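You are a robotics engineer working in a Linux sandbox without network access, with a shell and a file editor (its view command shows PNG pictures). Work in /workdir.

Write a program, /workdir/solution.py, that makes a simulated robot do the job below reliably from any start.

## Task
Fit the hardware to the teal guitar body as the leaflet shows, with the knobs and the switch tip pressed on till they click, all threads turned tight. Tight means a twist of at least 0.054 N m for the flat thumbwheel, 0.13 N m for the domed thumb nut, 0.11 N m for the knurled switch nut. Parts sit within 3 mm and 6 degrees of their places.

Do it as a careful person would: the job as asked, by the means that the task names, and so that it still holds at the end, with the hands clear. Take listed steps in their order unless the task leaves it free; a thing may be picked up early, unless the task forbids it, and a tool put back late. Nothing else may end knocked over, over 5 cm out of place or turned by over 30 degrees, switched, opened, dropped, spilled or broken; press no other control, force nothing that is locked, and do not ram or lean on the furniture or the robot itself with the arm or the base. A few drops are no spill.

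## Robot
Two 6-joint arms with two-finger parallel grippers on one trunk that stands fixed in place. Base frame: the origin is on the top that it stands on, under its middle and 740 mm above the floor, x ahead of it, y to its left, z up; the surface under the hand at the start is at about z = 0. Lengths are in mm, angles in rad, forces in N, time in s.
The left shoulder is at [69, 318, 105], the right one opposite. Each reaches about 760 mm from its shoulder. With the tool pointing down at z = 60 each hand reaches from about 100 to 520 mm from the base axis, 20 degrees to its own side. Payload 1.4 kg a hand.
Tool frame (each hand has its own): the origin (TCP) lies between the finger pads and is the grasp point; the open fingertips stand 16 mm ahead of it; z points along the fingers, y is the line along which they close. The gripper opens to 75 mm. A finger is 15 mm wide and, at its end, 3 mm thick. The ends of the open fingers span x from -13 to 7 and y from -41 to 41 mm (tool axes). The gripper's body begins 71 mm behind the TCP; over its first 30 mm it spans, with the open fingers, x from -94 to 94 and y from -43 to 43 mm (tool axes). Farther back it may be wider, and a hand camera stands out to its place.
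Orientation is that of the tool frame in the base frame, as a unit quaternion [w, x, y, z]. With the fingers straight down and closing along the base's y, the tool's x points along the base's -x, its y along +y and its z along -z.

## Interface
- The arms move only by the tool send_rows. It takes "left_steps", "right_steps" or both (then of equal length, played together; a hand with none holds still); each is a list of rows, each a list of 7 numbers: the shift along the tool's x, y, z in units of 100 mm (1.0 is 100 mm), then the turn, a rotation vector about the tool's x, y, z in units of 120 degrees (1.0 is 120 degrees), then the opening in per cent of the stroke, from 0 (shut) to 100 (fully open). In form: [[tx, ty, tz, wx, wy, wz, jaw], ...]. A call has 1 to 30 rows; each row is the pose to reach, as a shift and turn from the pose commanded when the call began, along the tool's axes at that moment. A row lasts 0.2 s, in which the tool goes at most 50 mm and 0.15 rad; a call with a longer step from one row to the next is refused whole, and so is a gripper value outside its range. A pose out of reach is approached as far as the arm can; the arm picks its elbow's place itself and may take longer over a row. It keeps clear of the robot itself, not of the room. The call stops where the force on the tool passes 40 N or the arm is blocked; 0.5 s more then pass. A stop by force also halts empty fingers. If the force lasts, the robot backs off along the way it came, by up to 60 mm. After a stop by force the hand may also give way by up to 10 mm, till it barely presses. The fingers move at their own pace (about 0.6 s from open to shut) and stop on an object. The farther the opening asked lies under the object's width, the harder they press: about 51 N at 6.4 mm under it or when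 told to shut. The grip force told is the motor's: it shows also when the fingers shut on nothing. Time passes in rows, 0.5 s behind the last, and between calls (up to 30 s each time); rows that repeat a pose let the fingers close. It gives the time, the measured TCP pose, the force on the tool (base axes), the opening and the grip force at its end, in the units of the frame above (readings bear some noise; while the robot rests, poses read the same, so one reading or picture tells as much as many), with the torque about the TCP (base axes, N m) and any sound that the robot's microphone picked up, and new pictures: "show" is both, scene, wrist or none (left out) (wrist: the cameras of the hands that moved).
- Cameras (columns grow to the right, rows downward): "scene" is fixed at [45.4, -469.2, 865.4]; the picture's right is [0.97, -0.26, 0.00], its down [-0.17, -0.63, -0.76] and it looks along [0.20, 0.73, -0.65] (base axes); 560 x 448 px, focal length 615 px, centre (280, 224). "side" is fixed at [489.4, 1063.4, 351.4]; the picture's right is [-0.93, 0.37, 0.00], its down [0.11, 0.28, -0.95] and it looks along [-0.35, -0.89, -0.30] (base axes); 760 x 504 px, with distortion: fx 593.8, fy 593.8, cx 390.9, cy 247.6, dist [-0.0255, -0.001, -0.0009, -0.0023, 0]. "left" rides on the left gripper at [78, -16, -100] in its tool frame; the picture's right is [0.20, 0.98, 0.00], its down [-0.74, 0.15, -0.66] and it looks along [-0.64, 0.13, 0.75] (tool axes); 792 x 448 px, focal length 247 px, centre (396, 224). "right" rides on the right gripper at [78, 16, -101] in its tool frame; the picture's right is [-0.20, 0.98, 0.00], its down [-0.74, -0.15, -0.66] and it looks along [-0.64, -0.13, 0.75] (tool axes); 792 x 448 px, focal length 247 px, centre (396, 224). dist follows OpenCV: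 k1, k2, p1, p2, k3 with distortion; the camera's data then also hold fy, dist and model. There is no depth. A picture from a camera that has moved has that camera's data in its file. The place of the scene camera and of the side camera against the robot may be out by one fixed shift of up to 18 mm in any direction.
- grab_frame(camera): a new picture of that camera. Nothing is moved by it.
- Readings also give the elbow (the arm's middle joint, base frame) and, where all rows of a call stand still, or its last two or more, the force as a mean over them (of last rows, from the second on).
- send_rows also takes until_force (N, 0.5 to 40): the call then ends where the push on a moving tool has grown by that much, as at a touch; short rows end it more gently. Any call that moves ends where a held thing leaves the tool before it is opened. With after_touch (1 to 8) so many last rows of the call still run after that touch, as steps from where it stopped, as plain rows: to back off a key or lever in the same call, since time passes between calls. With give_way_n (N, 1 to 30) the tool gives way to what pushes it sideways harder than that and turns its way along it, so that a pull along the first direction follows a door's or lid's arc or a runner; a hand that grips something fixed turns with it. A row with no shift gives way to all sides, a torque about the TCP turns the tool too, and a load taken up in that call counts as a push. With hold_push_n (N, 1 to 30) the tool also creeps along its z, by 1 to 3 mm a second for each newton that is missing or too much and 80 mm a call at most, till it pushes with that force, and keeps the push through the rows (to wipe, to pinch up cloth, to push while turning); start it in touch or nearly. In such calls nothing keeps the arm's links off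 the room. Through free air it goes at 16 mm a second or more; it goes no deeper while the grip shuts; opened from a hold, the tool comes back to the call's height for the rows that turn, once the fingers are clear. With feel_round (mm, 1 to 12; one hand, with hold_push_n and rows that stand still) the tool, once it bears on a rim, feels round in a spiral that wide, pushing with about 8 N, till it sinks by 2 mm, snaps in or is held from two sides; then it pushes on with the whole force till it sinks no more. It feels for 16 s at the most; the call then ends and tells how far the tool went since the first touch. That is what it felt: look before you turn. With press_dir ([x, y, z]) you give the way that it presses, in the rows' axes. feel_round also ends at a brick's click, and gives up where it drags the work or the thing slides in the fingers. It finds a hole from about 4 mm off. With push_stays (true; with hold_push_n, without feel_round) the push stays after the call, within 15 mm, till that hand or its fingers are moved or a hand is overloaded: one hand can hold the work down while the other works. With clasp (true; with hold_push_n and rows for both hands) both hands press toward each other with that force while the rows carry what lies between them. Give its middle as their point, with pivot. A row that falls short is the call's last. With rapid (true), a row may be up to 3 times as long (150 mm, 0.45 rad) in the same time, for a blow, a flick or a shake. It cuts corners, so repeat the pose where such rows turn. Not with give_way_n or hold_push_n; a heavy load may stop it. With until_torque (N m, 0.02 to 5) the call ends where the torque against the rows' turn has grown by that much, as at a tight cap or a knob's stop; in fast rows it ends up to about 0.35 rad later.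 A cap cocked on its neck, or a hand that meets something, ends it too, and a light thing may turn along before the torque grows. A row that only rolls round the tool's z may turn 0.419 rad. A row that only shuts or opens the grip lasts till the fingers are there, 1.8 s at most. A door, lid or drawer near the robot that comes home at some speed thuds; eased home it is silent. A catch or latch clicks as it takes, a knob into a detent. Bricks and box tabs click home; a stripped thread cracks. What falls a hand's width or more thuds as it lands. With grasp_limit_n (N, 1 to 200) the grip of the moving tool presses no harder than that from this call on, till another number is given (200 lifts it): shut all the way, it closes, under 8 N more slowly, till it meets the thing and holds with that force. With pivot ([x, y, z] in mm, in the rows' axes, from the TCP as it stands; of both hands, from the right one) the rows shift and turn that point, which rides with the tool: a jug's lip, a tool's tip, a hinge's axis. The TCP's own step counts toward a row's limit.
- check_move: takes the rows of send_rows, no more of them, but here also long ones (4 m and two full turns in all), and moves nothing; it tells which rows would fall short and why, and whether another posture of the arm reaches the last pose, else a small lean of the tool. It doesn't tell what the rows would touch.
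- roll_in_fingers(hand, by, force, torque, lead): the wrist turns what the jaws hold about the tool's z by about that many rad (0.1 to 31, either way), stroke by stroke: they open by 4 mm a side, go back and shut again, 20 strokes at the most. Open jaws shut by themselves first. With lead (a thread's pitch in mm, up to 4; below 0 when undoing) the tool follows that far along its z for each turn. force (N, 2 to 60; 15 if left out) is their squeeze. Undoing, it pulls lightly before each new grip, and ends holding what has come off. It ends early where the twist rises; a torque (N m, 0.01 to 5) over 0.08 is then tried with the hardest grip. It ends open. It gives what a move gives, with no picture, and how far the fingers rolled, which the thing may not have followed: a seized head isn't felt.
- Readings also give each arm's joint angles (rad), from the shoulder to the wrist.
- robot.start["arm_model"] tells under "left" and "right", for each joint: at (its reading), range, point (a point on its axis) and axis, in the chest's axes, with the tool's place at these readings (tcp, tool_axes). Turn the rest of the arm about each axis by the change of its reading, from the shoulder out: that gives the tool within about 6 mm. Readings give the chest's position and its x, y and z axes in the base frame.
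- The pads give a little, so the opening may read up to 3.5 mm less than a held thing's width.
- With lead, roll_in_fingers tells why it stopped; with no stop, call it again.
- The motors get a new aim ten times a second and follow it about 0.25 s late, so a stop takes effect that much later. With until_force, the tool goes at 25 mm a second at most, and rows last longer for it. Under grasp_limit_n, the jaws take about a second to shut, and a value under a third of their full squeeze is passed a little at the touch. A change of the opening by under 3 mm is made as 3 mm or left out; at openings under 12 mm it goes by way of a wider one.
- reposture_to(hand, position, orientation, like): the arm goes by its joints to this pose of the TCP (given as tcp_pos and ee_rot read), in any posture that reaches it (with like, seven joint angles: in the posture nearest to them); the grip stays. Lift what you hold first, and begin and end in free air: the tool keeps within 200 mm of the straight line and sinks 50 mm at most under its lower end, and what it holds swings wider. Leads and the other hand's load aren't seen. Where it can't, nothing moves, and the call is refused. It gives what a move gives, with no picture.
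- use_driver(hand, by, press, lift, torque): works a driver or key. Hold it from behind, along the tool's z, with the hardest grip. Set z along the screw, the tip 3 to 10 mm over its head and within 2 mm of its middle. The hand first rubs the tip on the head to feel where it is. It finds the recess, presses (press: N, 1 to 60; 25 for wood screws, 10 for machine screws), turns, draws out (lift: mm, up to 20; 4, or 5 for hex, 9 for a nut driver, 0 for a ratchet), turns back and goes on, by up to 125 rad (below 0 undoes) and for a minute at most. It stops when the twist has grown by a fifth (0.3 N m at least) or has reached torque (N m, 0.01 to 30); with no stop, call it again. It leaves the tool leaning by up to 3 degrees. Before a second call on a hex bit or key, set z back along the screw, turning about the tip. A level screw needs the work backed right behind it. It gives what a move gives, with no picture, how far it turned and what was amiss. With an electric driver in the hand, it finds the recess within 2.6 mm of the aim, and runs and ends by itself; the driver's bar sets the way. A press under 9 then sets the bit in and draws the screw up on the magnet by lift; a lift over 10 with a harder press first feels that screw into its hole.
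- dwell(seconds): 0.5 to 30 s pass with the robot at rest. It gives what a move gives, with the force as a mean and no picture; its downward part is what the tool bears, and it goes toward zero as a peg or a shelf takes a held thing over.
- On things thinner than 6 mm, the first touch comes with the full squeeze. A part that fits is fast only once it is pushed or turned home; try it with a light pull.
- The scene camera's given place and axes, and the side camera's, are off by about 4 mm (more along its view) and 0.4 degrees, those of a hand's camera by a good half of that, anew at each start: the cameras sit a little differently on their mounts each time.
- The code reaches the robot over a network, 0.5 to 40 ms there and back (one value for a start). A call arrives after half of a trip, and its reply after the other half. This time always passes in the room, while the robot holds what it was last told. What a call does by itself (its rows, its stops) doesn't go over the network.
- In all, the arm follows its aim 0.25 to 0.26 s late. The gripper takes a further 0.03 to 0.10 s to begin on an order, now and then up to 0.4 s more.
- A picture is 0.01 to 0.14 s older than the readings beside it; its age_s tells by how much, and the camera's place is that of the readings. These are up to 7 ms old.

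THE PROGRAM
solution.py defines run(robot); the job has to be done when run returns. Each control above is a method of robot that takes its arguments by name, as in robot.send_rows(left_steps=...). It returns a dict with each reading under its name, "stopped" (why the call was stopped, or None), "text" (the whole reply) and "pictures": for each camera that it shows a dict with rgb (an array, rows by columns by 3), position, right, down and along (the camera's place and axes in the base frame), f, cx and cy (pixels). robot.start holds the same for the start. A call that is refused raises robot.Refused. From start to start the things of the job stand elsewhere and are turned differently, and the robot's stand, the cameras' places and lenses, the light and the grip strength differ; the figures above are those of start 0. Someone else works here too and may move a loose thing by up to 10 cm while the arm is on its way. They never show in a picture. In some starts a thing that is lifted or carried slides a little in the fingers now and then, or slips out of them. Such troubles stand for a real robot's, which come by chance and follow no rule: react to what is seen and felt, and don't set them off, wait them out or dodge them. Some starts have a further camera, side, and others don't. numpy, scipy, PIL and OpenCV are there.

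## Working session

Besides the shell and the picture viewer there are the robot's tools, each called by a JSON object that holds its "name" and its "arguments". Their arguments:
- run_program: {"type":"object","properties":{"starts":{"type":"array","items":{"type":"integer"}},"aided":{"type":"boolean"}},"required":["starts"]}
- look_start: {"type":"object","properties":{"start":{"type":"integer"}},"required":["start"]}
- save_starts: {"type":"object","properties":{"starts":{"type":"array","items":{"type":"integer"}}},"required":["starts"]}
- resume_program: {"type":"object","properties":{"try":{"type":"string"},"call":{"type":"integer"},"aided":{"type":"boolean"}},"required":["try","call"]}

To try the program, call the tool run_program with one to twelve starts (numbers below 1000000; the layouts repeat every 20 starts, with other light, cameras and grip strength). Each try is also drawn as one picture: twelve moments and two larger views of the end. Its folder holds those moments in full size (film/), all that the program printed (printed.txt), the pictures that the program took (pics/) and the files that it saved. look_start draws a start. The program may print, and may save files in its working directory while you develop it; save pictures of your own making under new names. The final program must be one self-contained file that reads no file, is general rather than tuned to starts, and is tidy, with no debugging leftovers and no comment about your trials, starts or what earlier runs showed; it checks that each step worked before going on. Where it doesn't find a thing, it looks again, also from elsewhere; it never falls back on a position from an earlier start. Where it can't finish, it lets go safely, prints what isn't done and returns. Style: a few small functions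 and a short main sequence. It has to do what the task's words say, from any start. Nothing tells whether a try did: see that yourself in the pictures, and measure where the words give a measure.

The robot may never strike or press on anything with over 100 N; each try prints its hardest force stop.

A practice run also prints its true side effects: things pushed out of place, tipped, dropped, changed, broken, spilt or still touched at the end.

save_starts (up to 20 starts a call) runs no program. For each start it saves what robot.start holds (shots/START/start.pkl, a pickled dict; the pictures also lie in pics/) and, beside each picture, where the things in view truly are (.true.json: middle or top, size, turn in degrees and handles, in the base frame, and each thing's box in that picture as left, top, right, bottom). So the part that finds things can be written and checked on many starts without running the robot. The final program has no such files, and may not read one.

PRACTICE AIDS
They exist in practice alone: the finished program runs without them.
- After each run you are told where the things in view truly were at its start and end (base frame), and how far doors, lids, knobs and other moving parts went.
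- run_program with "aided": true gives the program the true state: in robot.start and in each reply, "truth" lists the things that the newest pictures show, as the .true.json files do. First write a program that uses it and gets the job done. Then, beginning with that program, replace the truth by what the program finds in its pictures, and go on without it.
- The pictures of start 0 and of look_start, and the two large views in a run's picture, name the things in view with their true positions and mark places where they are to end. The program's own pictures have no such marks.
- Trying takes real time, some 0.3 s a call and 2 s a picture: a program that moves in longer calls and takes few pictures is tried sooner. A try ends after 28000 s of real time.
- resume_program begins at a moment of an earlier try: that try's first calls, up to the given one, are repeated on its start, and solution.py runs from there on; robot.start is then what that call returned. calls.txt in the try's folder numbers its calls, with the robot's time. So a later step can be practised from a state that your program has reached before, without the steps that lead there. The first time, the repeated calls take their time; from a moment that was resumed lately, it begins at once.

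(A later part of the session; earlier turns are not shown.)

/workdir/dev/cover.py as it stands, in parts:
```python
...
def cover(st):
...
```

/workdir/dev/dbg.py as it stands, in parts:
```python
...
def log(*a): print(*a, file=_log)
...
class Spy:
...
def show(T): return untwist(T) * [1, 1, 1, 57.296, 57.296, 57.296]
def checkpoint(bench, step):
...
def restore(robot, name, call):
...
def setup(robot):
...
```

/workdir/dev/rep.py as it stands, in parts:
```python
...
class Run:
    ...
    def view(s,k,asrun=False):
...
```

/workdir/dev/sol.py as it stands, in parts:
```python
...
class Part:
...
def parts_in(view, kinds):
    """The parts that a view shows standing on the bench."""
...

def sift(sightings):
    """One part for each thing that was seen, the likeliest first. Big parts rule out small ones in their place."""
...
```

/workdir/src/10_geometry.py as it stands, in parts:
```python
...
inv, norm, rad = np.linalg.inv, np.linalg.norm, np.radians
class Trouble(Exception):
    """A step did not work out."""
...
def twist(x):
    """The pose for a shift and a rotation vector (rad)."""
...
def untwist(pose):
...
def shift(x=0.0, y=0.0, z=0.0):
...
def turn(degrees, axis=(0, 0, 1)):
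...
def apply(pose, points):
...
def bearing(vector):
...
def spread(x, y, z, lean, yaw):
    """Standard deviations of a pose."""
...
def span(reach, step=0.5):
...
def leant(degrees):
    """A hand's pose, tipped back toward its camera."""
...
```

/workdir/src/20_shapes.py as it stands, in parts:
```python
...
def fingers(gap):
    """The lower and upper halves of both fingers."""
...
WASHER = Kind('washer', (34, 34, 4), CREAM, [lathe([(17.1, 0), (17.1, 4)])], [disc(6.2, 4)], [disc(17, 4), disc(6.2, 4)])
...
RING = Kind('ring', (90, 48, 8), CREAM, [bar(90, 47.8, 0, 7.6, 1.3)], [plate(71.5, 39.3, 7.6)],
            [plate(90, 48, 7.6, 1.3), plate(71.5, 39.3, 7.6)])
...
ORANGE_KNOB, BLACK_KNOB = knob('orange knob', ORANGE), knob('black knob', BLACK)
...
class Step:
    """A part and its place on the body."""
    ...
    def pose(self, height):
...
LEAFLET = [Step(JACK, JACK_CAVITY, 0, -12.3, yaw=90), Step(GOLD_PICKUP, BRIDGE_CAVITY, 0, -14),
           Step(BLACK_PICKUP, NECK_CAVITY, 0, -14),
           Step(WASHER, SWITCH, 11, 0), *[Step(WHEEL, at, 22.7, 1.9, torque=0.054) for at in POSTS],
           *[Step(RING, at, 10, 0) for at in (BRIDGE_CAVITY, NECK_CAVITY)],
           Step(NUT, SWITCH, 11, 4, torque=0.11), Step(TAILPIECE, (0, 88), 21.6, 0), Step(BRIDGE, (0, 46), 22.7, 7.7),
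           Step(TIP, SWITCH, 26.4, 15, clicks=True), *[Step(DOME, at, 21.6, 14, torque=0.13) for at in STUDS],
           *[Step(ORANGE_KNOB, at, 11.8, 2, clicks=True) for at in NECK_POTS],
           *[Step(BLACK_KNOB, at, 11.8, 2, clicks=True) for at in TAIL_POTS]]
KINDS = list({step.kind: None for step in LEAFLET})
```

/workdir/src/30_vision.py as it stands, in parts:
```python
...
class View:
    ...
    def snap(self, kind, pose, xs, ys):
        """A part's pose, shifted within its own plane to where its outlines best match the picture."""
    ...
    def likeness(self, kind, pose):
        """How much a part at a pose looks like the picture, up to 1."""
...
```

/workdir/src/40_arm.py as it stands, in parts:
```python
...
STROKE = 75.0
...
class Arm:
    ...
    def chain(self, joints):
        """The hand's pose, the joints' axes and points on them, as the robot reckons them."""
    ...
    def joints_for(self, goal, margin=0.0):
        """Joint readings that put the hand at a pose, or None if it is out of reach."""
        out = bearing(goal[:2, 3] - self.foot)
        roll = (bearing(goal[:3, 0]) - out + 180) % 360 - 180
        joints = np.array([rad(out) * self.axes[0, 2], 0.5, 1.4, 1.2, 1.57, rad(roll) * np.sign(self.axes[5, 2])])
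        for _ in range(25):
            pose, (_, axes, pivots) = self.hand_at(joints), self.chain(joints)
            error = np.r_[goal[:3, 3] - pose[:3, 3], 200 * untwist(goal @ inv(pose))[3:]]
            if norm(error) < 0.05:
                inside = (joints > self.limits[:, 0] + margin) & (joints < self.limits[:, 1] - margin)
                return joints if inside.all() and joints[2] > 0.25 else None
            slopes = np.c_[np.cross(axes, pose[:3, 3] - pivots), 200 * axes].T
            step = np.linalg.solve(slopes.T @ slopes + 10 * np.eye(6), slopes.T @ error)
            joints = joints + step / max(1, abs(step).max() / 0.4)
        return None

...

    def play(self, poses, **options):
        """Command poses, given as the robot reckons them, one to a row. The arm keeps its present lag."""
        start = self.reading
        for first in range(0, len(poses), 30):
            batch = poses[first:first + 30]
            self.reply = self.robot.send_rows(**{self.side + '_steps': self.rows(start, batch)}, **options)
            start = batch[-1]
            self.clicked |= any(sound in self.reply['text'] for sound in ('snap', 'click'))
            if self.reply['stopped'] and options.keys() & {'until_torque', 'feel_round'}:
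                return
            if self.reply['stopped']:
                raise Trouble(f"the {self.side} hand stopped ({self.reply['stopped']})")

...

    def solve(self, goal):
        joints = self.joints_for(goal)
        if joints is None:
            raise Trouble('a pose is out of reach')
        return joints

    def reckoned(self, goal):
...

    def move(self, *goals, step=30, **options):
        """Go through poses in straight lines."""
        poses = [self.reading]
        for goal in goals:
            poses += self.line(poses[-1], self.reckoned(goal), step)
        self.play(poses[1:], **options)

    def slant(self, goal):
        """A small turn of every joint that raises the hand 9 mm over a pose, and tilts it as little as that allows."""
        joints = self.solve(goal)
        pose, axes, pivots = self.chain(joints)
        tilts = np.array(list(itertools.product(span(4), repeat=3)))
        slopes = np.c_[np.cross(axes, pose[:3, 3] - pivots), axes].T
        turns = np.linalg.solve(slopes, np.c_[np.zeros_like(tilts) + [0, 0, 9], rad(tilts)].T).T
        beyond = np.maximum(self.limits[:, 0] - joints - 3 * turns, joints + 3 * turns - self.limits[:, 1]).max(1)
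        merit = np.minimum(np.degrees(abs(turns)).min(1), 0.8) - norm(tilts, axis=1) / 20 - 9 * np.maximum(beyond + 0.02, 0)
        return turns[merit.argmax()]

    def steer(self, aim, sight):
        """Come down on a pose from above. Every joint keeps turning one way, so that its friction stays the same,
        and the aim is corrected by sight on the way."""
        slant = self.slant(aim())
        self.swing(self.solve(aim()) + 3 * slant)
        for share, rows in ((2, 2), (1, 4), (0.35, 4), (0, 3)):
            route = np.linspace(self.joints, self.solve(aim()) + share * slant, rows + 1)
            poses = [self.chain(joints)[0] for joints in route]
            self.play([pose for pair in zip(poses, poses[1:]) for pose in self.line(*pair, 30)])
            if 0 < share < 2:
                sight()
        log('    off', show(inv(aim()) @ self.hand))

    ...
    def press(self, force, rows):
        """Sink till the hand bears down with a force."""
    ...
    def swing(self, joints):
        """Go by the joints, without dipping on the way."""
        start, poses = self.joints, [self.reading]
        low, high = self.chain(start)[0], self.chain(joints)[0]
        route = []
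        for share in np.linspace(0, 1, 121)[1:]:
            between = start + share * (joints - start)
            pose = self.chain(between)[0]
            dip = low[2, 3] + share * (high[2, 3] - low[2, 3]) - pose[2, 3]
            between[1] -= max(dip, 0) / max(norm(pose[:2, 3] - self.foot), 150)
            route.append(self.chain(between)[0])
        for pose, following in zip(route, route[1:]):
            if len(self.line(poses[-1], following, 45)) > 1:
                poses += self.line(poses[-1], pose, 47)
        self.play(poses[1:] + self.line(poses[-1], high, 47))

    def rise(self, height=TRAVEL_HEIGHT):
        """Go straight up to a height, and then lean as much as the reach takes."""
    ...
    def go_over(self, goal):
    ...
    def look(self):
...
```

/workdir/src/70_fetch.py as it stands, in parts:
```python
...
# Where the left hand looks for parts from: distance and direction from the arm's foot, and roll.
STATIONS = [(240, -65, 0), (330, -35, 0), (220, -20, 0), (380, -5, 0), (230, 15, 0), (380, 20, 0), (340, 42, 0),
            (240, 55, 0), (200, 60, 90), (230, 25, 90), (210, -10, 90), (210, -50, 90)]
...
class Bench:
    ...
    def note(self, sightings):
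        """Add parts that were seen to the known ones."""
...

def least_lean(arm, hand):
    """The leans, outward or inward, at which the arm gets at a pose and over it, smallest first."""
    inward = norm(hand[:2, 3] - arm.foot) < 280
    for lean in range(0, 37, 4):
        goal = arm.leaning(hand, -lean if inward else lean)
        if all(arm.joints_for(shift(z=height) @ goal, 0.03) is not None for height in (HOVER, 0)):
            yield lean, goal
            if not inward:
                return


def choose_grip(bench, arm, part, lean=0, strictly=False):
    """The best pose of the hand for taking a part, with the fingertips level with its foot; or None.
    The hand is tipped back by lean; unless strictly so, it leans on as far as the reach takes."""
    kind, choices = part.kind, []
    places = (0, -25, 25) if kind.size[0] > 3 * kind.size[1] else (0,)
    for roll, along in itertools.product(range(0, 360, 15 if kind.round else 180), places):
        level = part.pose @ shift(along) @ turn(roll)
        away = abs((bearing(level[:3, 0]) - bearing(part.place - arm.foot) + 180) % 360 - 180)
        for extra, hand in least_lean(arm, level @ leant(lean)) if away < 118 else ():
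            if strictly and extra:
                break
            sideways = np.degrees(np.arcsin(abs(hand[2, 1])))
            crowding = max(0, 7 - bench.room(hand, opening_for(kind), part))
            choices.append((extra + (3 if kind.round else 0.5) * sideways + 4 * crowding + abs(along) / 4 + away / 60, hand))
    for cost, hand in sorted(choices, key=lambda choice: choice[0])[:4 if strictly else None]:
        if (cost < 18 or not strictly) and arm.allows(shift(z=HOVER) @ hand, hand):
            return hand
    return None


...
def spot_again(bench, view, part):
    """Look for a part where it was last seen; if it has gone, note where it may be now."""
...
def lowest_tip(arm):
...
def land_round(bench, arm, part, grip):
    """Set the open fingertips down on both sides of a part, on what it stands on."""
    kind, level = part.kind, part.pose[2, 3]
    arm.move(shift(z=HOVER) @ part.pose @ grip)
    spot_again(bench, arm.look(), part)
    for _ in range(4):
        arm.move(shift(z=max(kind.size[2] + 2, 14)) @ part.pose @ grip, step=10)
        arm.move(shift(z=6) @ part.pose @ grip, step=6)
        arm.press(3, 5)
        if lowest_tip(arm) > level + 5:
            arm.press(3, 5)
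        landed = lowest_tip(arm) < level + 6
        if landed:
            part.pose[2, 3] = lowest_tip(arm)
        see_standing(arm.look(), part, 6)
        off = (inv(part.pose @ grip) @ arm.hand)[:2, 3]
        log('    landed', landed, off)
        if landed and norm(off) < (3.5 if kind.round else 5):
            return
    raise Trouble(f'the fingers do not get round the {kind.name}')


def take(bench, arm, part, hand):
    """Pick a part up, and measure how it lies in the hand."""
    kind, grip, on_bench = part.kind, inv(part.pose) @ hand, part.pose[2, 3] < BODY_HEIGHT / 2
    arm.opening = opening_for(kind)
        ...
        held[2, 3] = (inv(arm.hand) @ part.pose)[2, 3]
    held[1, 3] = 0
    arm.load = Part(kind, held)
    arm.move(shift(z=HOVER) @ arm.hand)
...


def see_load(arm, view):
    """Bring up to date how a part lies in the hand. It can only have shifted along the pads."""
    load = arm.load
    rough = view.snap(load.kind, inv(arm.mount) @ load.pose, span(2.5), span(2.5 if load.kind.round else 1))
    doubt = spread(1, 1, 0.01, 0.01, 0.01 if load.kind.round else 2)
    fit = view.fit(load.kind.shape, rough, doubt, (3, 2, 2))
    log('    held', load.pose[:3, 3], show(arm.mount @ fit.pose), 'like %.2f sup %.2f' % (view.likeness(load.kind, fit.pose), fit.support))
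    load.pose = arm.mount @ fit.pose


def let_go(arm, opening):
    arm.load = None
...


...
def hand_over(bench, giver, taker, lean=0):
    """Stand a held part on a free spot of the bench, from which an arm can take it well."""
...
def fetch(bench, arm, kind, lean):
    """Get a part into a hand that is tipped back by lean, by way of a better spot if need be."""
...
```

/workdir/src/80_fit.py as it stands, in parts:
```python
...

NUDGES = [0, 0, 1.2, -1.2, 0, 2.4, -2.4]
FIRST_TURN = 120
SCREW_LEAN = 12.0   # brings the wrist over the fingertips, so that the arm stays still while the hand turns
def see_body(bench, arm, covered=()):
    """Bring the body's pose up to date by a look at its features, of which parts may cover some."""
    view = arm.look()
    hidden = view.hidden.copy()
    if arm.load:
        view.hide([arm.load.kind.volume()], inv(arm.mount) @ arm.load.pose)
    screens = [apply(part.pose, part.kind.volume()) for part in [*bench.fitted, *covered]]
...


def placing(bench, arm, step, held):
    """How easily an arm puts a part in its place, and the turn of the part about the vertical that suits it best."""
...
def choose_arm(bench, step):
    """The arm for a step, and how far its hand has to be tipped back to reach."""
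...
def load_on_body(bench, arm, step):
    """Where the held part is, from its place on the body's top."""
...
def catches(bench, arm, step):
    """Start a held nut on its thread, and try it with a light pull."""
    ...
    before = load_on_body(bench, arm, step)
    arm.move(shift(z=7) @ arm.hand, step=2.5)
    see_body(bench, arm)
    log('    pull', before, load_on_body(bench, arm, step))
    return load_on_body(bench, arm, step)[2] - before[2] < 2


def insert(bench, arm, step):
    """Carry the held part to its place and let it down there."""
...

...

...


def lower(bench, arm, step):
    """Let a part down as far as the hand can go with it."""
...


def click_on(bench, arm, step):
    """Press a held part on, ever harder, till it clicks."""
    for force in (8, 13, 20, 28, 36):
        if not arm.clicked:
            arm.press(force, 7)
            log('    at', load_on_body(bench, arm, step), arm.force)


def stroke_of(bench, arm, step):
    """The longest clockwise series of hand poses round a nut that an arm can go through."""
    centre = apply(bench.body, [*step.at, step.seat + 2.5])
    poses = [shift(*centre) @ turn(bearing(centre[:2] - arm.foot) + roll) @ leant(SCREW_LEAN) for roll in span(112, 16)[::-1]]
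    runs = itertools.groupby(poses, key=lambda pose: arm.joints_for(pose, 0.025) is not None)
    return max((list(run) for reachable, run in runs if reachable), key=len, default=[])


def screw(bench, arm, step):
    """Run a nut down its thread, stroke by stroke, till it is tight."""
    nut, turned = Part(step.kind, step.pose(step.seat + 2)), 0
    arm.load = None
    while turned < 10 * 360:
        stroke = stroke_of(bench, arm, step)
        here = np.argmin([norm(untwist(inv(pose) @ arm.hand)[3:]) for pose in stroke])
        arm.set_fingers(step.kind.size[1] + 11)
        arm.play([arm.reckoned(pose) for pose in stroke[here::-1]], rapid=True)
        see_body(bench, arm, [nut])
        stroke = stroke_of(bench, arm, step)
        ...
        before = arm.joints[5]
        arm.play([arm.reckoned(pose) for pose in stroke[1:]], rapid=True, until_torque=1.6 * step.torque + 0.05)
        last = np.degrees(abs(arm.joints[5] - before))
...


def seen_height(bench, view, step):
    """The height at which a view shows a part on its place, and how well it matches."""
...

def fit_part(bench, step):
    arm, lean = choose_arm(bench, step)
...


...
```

```bash
cd /workdir; python3 - <<'E'
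p='/workdir/src/40_arm.py'; s=open(p).read()
a=s.index("    def play(self"); b=s.index("    def solve(self")
s=s[:a]+'''    def play(self, waypoints, step=47, **options):
        """Command straight lines through poses, given as the robot reckons them, in rows no longer than step.
        The arm keeps its present lag."""
        poses = [self.reading]
        for waypoint in waypoints:
            poses += line(poses[-1], waypoint, step, 0.42 if options.get('rapid') else 0.14)
        for first in range(0, len(poses) - 1, 30):
            rows = self.rows(poses[first], poses[first + 1:first + 31])
            self.reply = self.robot.send_rows(**{self.side + '_steps': rows}, **options)
            self.clicked |= any(sound in self.reply['text'] for sound in ('snap', 'click'))
            if self.reply['stopped'] and 'until_torque' in options and 'torque' in self.reply['stopped']:
                return
            if self.reply['stopped']:
                raise Trouble(f"the {self.side} hand {self.reply['stopped']}")

'''+s[b:]
a=s.index("    def move(self"); b=s.index("    def slant(self")
s=s[:a]+'''    def move(self, *goals, step=30, **options):
        """Go through poses in straight lines."""
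        self.play([self.reckoned(goal) for goal in goals], step, **options)

'''+s[b:]
s=s.replace('''            poses = [self.chain(joints)[0] for joints in route]
            self.play([pose for pair in zip(poses, poses[1:]) for pose in self.line(*pair, 30)])
''','''            self.play([self.chain(joints)[0] for joints in route[1:]])
''')
s=s.replace('''            if len(self.line(poses[-1], following, 45)) > 1:
                poses += self.line(poses[-1], pose, 47)
        self.play(poses[1:] + self.line(poses[-1], high, 47))''','''            if len(line(poses[-1], following, 45, 0.138)) > 1:
                poses.append(pose)
        self.play(poses[1:] + [high])''')
s=s.replace("""        out = bearing(goal[:2, 3] - self.foot)
        roll =""","""        if norm(goal[:2, 3] - self.foot) > 680:
            return None
        out = bearing(goal[:2, 3] - self.foot)
        roll =""")
open(p,'w').write(s)

p='/workdir/src/10_geometry.py'; s=open(p).read()
s+='''

def line(start, end, step, angle):
    """Poses from one to another, in even steps no longer than so many mm and rad."""
    move = untwist(inv(start) @ end)
    count = int(max(norm(move[:3]) / step, norm(move[3:]) / angle)) + 1
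    return [start @ twist(move * k / count) for k in range(1, count + 1)]
'''
open(p,'w').write(s)

p='/workdir/src/70_fetch.py'; s=open(p).read()
a=s.index("STATIONS = "); b=s.index("HOVER =")
s=s[:a]+'''STATIONS = [(300, 0, -90), (250, -15, -90), (250, -45, -45), (200, -60, -45), (200, -45, 0), (380, -25, 0), (250, -15, 45),
            (230, 5, 45), (250, 30, 45), (350, 30, 45), (400, 15, 0), (200, 45, -45)]
'''+s[b:]
s=s.replace('''def least_lean(arm, hand):
    """The leans, outward or inward, at which the arm gets at a pose and over it, smallest first."""
    inward = norm(hand[:2, 3] - arm.foot) < 280
    for lean in range(0, 37, 4):''','''def least_lean(arm, hand, most):
    """The leans, outward or inward, at which the arm gets at a pose and over it, smallest first."""
    inward = norm(hand[:2, 3] - arm.foot) < 280
    for lean in range(0, most + 1, 6 if inward else 4):''')
s=s.replace('''least_lean(arm, level @ leant(lean)) if away < 118 else ():
            if strictly and extra:
                break
''','''least_lean(arm, level @ leant(lean), 0 if strictly else 36) if away < 118 else ():
''')
s=s.replace('''    spot_again(bench, arm.look(), part)
''','''    view = arm.look()
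    spot_again(bench, view, part)
    sightline = part.pose[:3, 3] - view.camera[:3, 3]
''')
s=s.replace('''            part.pose[2, 3] = lowest_tip(arm)
''','''            part.pose[:3, 3] += sightline * (lowest_tip(arm) - part.pose[2, 3]) / sightline[2]
''')
s=s.replace("landed = lowest_tip(arm) < level + 6","landed = lowest_tip(arm) < level + 7")
a=s.index("def see_load("); b=s.index("def let_go(")
s=s[:a]+'''def see_load(arm, view):
    """Bring up to date how a part lies in the hand. It can only have shifted along the pads."""
    load = arm.load
    rough = view.snap(load.kind, inv(arm.mount) @ load.pose, span(2.5), span(0.5))
    fit = view.fit(load.kind.shape, rough, spread(1, 0.25, 0.01, 0.01, 0.01 if load.kind.round else 2), (3, 2, 2))
    log('    held', load.pose[:3, 3], show(arm.mount @ fit.pose), 'like %.2f sup %.2f' % (view.likeness(load.kind, fit.pose), fit.support))
    load.pose = arm.mount @ fit.pose


'''+s[b:]
s=s.replace('''    held[1, 3] = 0
''','''    held = shift(y=-held[1, 3]) @ held @ turn(-bearing(held[:3, 0]) if kind.round else 0)
''')
open(p,'w').write(s)

p='/workdir/src/20_shapes.py'; s=open(p).read()
s=s.replace("Step(ORANGE_KNOB, at, 11.8, 2,","Step(ORANGE_KNOB, at, 11.8, 1,").replace("Step(BLACK_KNOB, at, 11.8, 2,","Step(BLACK_KNOB, at, 11.8, 1,")
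open(p,'w').write(s)

p='/workdir/src/80_fit.py'; s=open(p).read()
s=s.replace("NUDGES = [0, 0, 1.2, -1.2, 0, 2.4, -2.4]\n","")
s=s.replace("arm.move(shift(z=7) @ arm.hand, step=2.5)","arm.move(shift(z=14) @ arm.hand, step=3.6)").replace("- before[2] < 2\n","- before[2] < 2.2\n")
a=s.index("def insert("); b=s.index("def lower(")
s=s[:a]+'''def likeliest_offset(misses):
    """Where a part most likely goes on, from where it is seen to belong, after it has missed at some places."""
    grid = np.array(list(itertools.product(span(4), repeat=2)))
    belief = (1 + norm(grid, axis=1) ** 2) ** -2
    for miss in misses:
        belief *= 1 - 0.9 * np.exp(-(norm(grid - miss, axis=1) / 1.1) ** 4)
    return grid[(np.exp(-norm(grid[:, None] - grid, axis=2) ** 2 / 1.6) @ belief).argmax()]


def insert(bench, arm, step):
    """Carry the held part to its place, and try till it goes on there."""
    ease, yaw = placing(bench, arm, step, arm.load.pose)
    log('    ease', ease, yaw)
    misses = []

    def aim():
        return bench.body @ step.pose(step.entry + 3) @ shift(*likeliest_offset(misses)) @ turn(yaw) @ inv(arm.load.pose)

    arm.go_over(aim())
    see_body(bench, arm)
    while len(misses) < 7:
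        arm.steer(aim, lambda: see_body(bench, arm))
        arm.clicked = False
        arm.press(4, 4)
        see_body(bench, arm)
        *offset, height = load_on_body(bench, arm, step)
        log('    AT', likeliest_offset(misses), load_on_body(bench, arm, step), 'in hand', apply(inv(arm.hand) @ bench.body, [*step.at, height]) - arm.load.pose[:3, 3])
        if height < step.entry + 1.3 and catches(bench, arm, step) if step.starts_on_top else height < step.entry - 1:
            return
        misses.append(offset)
    raise Trouble(f'the {step.kind.name} does not go on')


'''+s[b:]
a=s.index("def click_on("); b=s.index("def stroke_of(")
s=s[:a]+'''def click_on(bench, arm, step):
    """Press ever harder, till there is a click."""
    for force in (9, 15, 22, 29, 35):
        if not arm.clicked:
            arm.press(force, 6)
            log('    at', arm.load and load_on_body(bench, arm, step), arm.force)
    arm.press(2, 3)


def press_home(bench, arm, step):
    """Press on the top of a part that stands on its place, with the fingertips."""
    kind = step.kind
    arm.opening = {RING: 40, WASHER: 20}.get(kind, 0)
    under = shift(z=-kind.size[2])
    yaw = placing(bench, arm, step, under @ leant(-SCREW_LEAN))[1]
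    arm.go_over(bench.body @ step.pose(0) @ turn(yaw))
    see_body(bench, arm)
    arm.steer(lambda: bench.body @ step.pose(step.entry + 3) @ turn(yaw) @ inv(under) @ leant(SCREW_LEAN), lambda: see_body(bench, arm))
    arm.clicked = False
    arm.press(8, 9)
    if step.clicks:
        click_on(bench, arm, step)
    let_go(arm, arm.opening)


'''+s[b:]
s=s.replace("arm.play([arm.reckoned(pose) for pose in stroke[here::-1]], rapid=True)","arm.move(*stroke[here::-1], rapid=True)").replace("arm.play([arm.reckoned(pose) for pose in stroke[1:]], rapid=True, until","arm.move(*stroke[1:], rapid=True, until")
a=s.index("def fit_part(")
s=s[:a].rstrip()+'\n'
open(p,'w').write(s)
open('/workdir/src/90_main.py','w').write('''

# ------------------------------------------------------------------ the job

def put_on(bench, arm, step):
    """Put the held part on its place and make it fast there."""
    insert(bench, arm, step)
    if not step.starts_on_top:
        lower(bench, arm, step)
    bench.fitted.append(Part(step.kind, step.pose(step.seat)))
    if step.clicks:
        click_on(bench, arm, step)
    if step.torque:
        screw(bench, arm, step)
    let_go(arm, step.kind.size[1] + 9)


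def fit_part(bench, step):
    """Do one step of the leaflet, or what is left of it, and check it."""
    arm, lean = choose_arm(bench, step)
    log('    arm', arm.side, lean)
    if len(bench.fitted) == LEAFLET.index(step):
        if not arm.load:
            fetch(bench, arm, step.kind, lean)
            checkpoint(bench, step)
        put_on(bench, arm, step)
    elif step.torque:
        stroke = stroke_of(bench, arm, step)
        arm.opening = step.kind.size[1] + 11
        arm.go_over(stroke[0])
        see_body(bench, arm)
        arm.move(shift(z=20) @ stroke_of(bench, arm, step)[0])
        screw(bench, arm, step)
        let_go(arm, arm.opening)
    else:
        press_home(bench, arm, step)
    height, match = seen_height(bench, see_body(bench, arm), step)
    if match < 0.5:
        bench.fitted.pop()
        raise Trouble(f'the {step.kind.name} is not on its place')
    if height > step.seat + 2.6 or step.clicks and not arm.clicked:
        raise Trouble(f'the {step.kind.name} is not home')


def free_hands(bench):
    """Stand on the bench what a hand still holds, and open the fingers."""
    for arm in bench.arms:
        if arm.load and arm.gap > 3 and len(bench.fitted) < 99:
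            hand_over(bench, arm, arm)
        elif arm.load:
            kind = arm.load.kind
            let_go(arm, STROKE)
            bench.note(parts_in(arm.look(), [kind]))
        elif arm.opening == 0:
            let_go(arm, min(arm.gap + 9, STROKE))


def do_step(bench, step):
    for attempt in range(6):
        try:
            free_hands(bench)
            return fit_part(bench, step)
        except Trouble as trouble:
            log('TROUBLE', trouble)
            last = trouble
    raise last
''')
E
cat > dev/e_mech.py <<'E'
def run(robot):
    robot = Spy(robot)
    bench = setup(robot)
    for step in LEAFLET:
        checkpoint(bench, step)
        try:
            do_step(bench, step)
        except Exception:
            log(traceback.format_exc())
            print('failed', LEAFLET.index(step), step.kind.name)
            if any(arm.load for arm in bench.arms): return
            bench.fitted[LEAFLET.index(step):] = [Part(step.kind, step.pose(step.seat))]
    for arm in bench.arms: arm.rise()
E
cat > dev/e_res.py <<'E'
def run(robot):
    robot = Spy(robot)
    bench, k = restore(robot, RUN, CALL)
    try:
        if any(arm.load for arm in bench.arms):
            try: fit_part(bench, LEAFLET[k])
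            except Trouble as trouble: log('TROUBLE', trouble); do_step(bench, LEAFLET[k])
            k += 1
        for step in LEAFLET[k:UPTO]:
            checkpoint(bench, step)
            do_step(bench, step)
    except Exception: log(traceback.format_exc())
E
cd dev; python3 build.py dbg.py e_mech.py; cat > /tmp/a.py <<'E'
import sys; sys.path.insert(0,'/workdir/dev')
import builtins; builtins.log=print
from cover import *
builtins.show=show
C=np.array([cover(s) for s in STATIONS]);n=C.sum(0);print(np.bincount(n))
for (name,T,s),k in zip(allp,n):
    if k<2:print(s,name,T[:2,3],k)
m=[]
for k in range(8): o=likeliest_offset(m);print(o,end=' ');m.append(o)
R=Run('022_start35');t=time.time();S=[]
for k in range(14,26):S+=parts_in(R.view(k),KINDS)
print(time.time()-t);print([(p.kind.name,p.place.round(),round(p.score,2)) for p in sift(S)])
E
python3 /tmp/a.py
```

```text
[ 0  7 56 85 96 54 21  1]
0 tailpiece [549. 496.] 1
1 black pickup [122. 154.] 1
5 black pickup [108. 154.] 1
10 tailpiece [474. 486.] 1
13 black knob [423. 522.] 1
16 jack plate [426. 514.] 1
19 tailpiece [503. 580.] 1
[0. 0.] [0. 0.] [-0.5 -0.5] [0.5 1. ] [ 1. -1.] [-1.  1.] [-1.  -1.5] [1.5 0.5] 22.42871379852295
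[('switch nut', array([376., 504.]), np.float64(0.98)), ('ring', array([370., 419.]), np.float64(0.97)), ('ring', array([451., 422.]), np.float64(0.95)), ('washer', array([280., 541.]), np.float64(0.97)), ('thumbwheel', array([261., 593.]), np.float64(0.95)), ('orange knob', array([234., 532.]), np.float64(0.96)), ('gold pickup', array([305., 434.]), np.float64(0.95)), ('black knob', array([311., 598.]), np.float64(0.95)), ('black knob', array([368., 564.]), np.float64(0.94)), ('thumbwheel', array([136., 656.]), np.float64(0.96)), ('jack plate', array([370., 625.]), np.float64(0.89)), ('switch tip', array([102., 238.]), np.float64(0.92)), ('black pickup', array([202., 448.]), np.float64(0.86)), ('orange knob', array([ 99., 426.]), np.float64(0.88)), ('domed nut', array([264., 637.]), np.float64(0.86)), ('domed nut', array([147., 572.]), np.float64(0.86)), ('bridge', array([415., 584.]), np.float64(0.84)), ('jack plate', array([460., 622.]), np.float64(0.69)), ('thumbwheel', array([321., 480.]), np.float64(0.67)), ('jack plate', array([128., 741.]), np.float64(0.66)), ('tailpiece', array([188., 734.]), np.float64(0.64))]
```

```bash
cd /workdir && wc -l src/* dev/dbg.py dev/e_mech.py
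```

```text
   77 src/10_geometry.py
  148 src/20_shapes.py
  174 src/30_vision.py
  211 src/40_arm.py
   97 src/50_body.py
   94 src/60_parts.py
  241 src/70_fetch.py
  188 src/80_fit.py
   66 src/90_main.py
   54 dev/dbg.py
   13 dev/e_mech.py
 1363 total
```

```bash
cd /workdir && cat src/00* src/10* src/20* 2>/dev/null
```

```text
"""Fit the hardware to the teal guitar body, in the order of the leaflet.

Everything is measured with the hand cameras, by fitting the outlines of known
shapes to the edges in a picture. Lengths are in mm and angles in degrees.
"""
import functools
import itertools
from dataclasses import dataclass, field

import cv2
import numpy as np
from scipy import fft

inv, norm, rad = np.linalg.inv, np.linalg.norm, np.radians


class Trouble(Exception):
    """A step did not work out."""


# ------------------------------------------------------------------ poses

def twist(x):
    """The pose for a shift and a rotation vector (rad)."""
    pose = np.eye(4)
    pose[:3, :3], pose[:3, 3] = cv2.Rodrigues(np.array(x[3:], float))[0], x[:3]
    return pose


def untwist(pose):
    return np.r_[pose[:3, 3], cv2.Rodrigues(np.ascontiguousarray(pose[:3, :3]))[0].ravel()]


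def shift(x=0.0, y=0.0, z=0.0):
    return twist([x, y, z, 0, 0, 0])


def turn(degrees, axis=(0, 0, 1)):
    return twist([0, 0, 0, *rad(degrees) * np.array(axis, float)])


def apply(pose, points):
    return np.asarray(points) @ pose[:3, :3].T + pose[:3, 3]


def bearing(vector):
    return np.degrees(np.arctan2(vector[1], vector[0]))


def tilt(pose):
    """The angle between a pose's z axis and the vertical."""
    return np.degrees(np.arccos(min(1.0, abs(pose[2, 2]))))


def spread(x, y, z, lean, yaw):
    """Standard deviations of a pose."""
    return np.r_[x, y, z, rad([lean, lean, yaw])]


def span(reach, step=0.5):
    return np.arange(-reach, reach + step / 2, step)


def upright(pose):
    return shift(*pose[:3, 3]) @ turn(bearing(pose[:3, 0]))


def leant(degrees):
    """A hand's pose, tipped back toward its camera."""
    return turn(-degrees, (0, 1, 0))


def line(start, end, step, angle):
    """Poses from one to another, in even steps no longer than so many mm and rad."""
    move = untwist(inv(start) @ end)
    count = int(max(norm(move[:3]) / step, norm(move[3:]) / angle)) + 1
    return [start @ twist(move * k / count) for k in range(1, count + 1)]


# ------------------------------------------------------------------ shapes
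# A shape is a list of convex point sets: solids, and flat marks such as holes.
# A part stands on its origin, with its long side along x.

def disc(radius, z, x=0.0, y=0.0):
    angle = rad(np.arange(0, 360, 12))
    return np.c_[x + radius * np.cos(angle), y + radius * np.sin(angle), np.full(30, z)]


def plate(length, width, z, corner=0.0, x=0.0, y=0.0):
    angle = rad(np.arange(7.5, 360, 15))
    rim = np.c_[np.cos(angle), np.sin(angle)]
    rim = np.sign(rim) * [length / 2 - corner, width / 2 - corner] + corner * rim / rim.max()
    return np.c_[rim + [x, y], np.full(24, z)]


def lathe(profile, x=0.0, y=0.0):
    return np.vstack([disc(radius, z, x, y) for radius, z in profile])


def bar(length, width, foot, top, corner=0.0, bevel=0.0, x=0.0, y=0.0):
    return np.vstack([plate(length - 2 * cut, width - 2 * cut, z, max(corner - cut, 0), x, y)
                      for cut, z in ((0, foot), (0, top - bevel), (bevel, top))])


def peg(radius, foot, top, x, y):
    return lathe([(radius, foot), (radius, top - 1), (radius - 0.8, top)], x, y)


# A hand's frame lies between the fingertips, with z up the fingers and x away from the camera.
TCP = shift(z=15) @ turn(180, (0, 1, 0))
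FINGER_CUTS = [(-6.1, 5.6, -0.1, 3.1, 1.0), (-5.9, 24.7, 0.4, 5.8, 22.9), (-6.2, 76.7, 4.3, 28.8, 79.0)]


def fingers(gap):
    """The lower and upper halves of both fingers."""
    cuts = [np.array([[front, gap / 2 + inner, z], [front, gap / 2 + outer, z], [back, gap / 2 + inner, z]])
            for front, back, inner, outer, z in FINGER_CUTS]
    return [np.vstack(cuts[k:k + 2]) * [1, side, 1] for side in (1, -1) for k in (0, 1)]


# The body's origin is on its top, in the middle of the cavity next to the bridge.
BODY_HEIGHT = 44.0
BODY_OUTLINE = np.float32([(-148, 60), (-140, 100), (-110, 142), (-60, 166), (-10, 169), (35, 151), (75, 116), (132, 119),
                           (151, 80), (141, 10), (101, -80), (127, -190), (116, -246), (88, -256), (55, -170),
                           (-45, -155), (-85, -209), (-113, -191), (-121, -145), (-98, -70)])
BRIDGE_CAVITY, NECK_CAVITY, JACK_CAVITY, SWITCH = (0, 0), (0, -76), (-78, -32), (72, -90)
POSTS, STUDS = [(-37, 46), (37, 46)], [(-41, 88), (41, 88)]
NECK_POTS, TAIL_POTS = [(-110, 26), (-80, 58)], [(-116, 84), (-82, 122)]
CAVITIES = [plate(71.4, 39.4, 0, 0, *BRIDGE_CAVITY), plate(71.4, 39.4, 0, 0, *NECK_CAVITY),
            plate(19.4, 41.4, 0, 0, *JACK_CAVITY), plate(44, 42, 0, 0, 0, -134.1)]
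PEGS = ([peg(1.9, 1.9, 22.7, *at) for at in POSTS] + [lathe([(5.1, 0), (5.1, 1.9)], *at) for at in POSTS]
        + [peg(2.8, 0, 21.6, *at) for at in STUDS] + [peg(2.9, 2, 11.8, *at) for at in NECK_POTS + TAIL_POTS]
        + [peg(5.7, 0, 11, *SWITCH), peg(1.8, 11, 26.4, *SWITCH)])


# Least and most brightness, warmth and greenness of a finish, against the bench round it.
GOLD, CHROME = ((-9, -9, 0.07), (9, 9, 9)), ((-1, -9, -9), (9, -0.02, 0.04))
BLACK, CREAM = ((-9, -9, -9), (-0.2, 0.12, 0.05)), ((0.15, -9, -9), (9, 0.07, 0.09))
ORANGE = ((-0.5, 0.3, -9), (9, 9, 9))


@dataclass(eq=False)
class Kind:
    """A kind of part."""
    name: str
    size: tuple     # length, width and height
    finish: tuple
    solids: list    # the outlines that a camera can rely on
    marks: list     # holes and other flat outlines on them
    face: list      # its level outlines as seen from above, all at about one height
    grip: float = 0  # the height at which the fingertips hold it

    shape = property(lambda self: self.solids + self.marks)
    round = property(lambda self: self.size[0] == self.size[1])

    def footprint(self, margin=0.0, z=0.0):
        length, width = np.add(self.size[:2], 2 * margin)
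        return plate(length, width, z, width / 2 if self.round else max(margin, 0) + 2)

    def volume(self):
        return np.vstack([self.footprint(), self.footprint(0, self.size[2])])


def poles(z):
    return [disc(2.6, z, x, y) for x in range(-25, 26, 10) for y in (-9, 9)]


def holes(radius, z, apart):
    return [disc(radius, z, x) for x in (-apart / 2, apart / 2)]


def knob(name, finish):
    return Kind(name, (23.6, 23.6, 16), finish, [lathe([(11.8, 0), (11.8, 13), (11.4, 15)])], [disc(7.1, 16)],
                [disc(11.6, 15), disc(7.1, 15)])


BOBBINS = [bar(68, 18.6, 2.5, 25.3, 8.7, 0.5, 0, y) for y in (-9.2, 9.2)]
JACK = Kind('jack plate', (55, 28, 18), CHROME, [bar(55, 27.3, 12.3, 14.3, 12.3, 0.7)], [disc(3.1, 18)],
            [plate(55, 27.3, 14.3, 12.3), disc(3, 14.3)], grip=10)
GOLD_PICKUP = Kind('gold pickup', (70, 38, 26), GOLD, [bar(70, 37.8, 0, 25, 2.6, 1.5)], poles(25.3),
                   [plate(69, 37, 25, 2), *poles(25)], grip=14)
BLACK_PICKUP = Kind('black pickup', (70, 38, 26), BLACK, [bar(69.6, 37.6, 0, 2.5, 1.5), *BOBBINS], poles(25.7),
                    [plate(68, 37, 25.4, 8.7), *poles(25.4)], grip=14)
WASHER = Kind('washer', (34, 34, 4), CREAM, [lathe([(17.1, 0), (17.1, 4)])], [disc(6.2, 4)], [disc(17, 4), disc(6.2, 4)])
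WHEEL = Kind('thumbwheel', (21, 21, 6), GOLD, [lathe([(10.6, 0), (10.6, 5.2), (10, 5.8)])], [disc(2.2, 5.8), disc(10.3, 5.7)],
             [disc(10.5, 5.6), disc(2.1, 5.6)])
RING = Kind('ring', (90, 48, 8), CREAM, [bar(90, 47.8, 0, 7.6, 1.3)], [plate(71.5, 39.3, 7.6)],
            [plate(90, 48, 7.6, 1.3), plate(71.5, 39.3, 7.6)])
NUT = Kind('switch nut', (19.5, 19.5, 6), BLACK, [lathe([(9.7, 0), (9.7, 5.8)])], [], [disc(9.7, 3), disc(5.6, 3)])
TAILPIECE = Kind('tailpiece', (102, 18, 14), CHROME, [bar(102, 18, 11.5, 14, 7, 2.4)], holes(3.3, 14, 82),
                 [plate(101, 17, 13.5, 7), *holes(3.3, 13.5, 82)])
BRIDGE = Kind('bridge', (90, 14, 13), GOLD, [bar(90, 13.8, 0, 10, 6, 1)], holes(2.3, 10, 74),
              [plate(90, 14, 10, 6), *holes(2.3, 10, 74)])
TIP = Kind('switch tip', (10.4, 10.4, 16), CREAM, [lathe([(5.2, 0), (5.2, 13.2), (3.5, 16)])], [], [disc(5.2, 13)])
DOME = Kind('domed nut', (18, 18, 13), CHROME, [lathe([(9, 0), (9, 9.3)]), lathe([(9, 9.3), (8, 10.6), (5.5, 12), (0.5, 13)])],
            [], [disc(9, 9.5)])
ORANGE_KNOB, BLACK_KNOB = knob('orange knob', ORANGE), knob('black knob', BLACK)


@dataclass(eq=False)
class Step:
    """A part and its place on the body."""
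    kind: Kind
    at: tuple
    entry: float        # the height of its foot where it meets its peg or rim
    seat: float         # and where it is home
    yaw: float = 0
    torque: float = 0   # N m that make its thread tight
    clicks: bool = False

    starts_on_top = property(lambda self: self.kind in (NUT, DOME))

    def pose(self, height):
        return shift(*self.at, height) @ turn(self.yaw)


LEAFLET = [Step(JACK, JACK_CAVITY, 0, -12.3, yaw=90), Step(GOLD_PICKUP, BRIDGE_CAVITY, 0, -14),
           Step(BLACK_PICKUP, NECK_CAVITY, 0, -14),
           Step(WASHER, SWITCH, 11, 0), *[Step(WHEEL, at, 22.7, 1.9, torque=0.054) for at in POSTS],
           *[Step(RING, at, 10, 0) for at in (BRIDGE_CAVITY, NECK_CAVITY)],
           Step(NUT, SWITCH, 11, 4, torque=0.11), Step(TAILPIECE, (0, 88), 21.6, 0), Step(BRIDGE, (0, 46), 22.7, 7.7),
           Step(TIP, SWITCH, 26.4, 15, clicks=True), *[Step(DOME, at, 21.6, 14, torque=0.13) for at in STUDS],
           *[Step(ORANGE_KNOB, at, 11.8, 1, clicks=True) for at in NECK_POTS],
           *[Step(BLACK_KNOB, at, 11.8, 1, clicks=True) for at in TAIL_POTS]]
KINDS = list({step.kind: None for step in LEAFLET})
```

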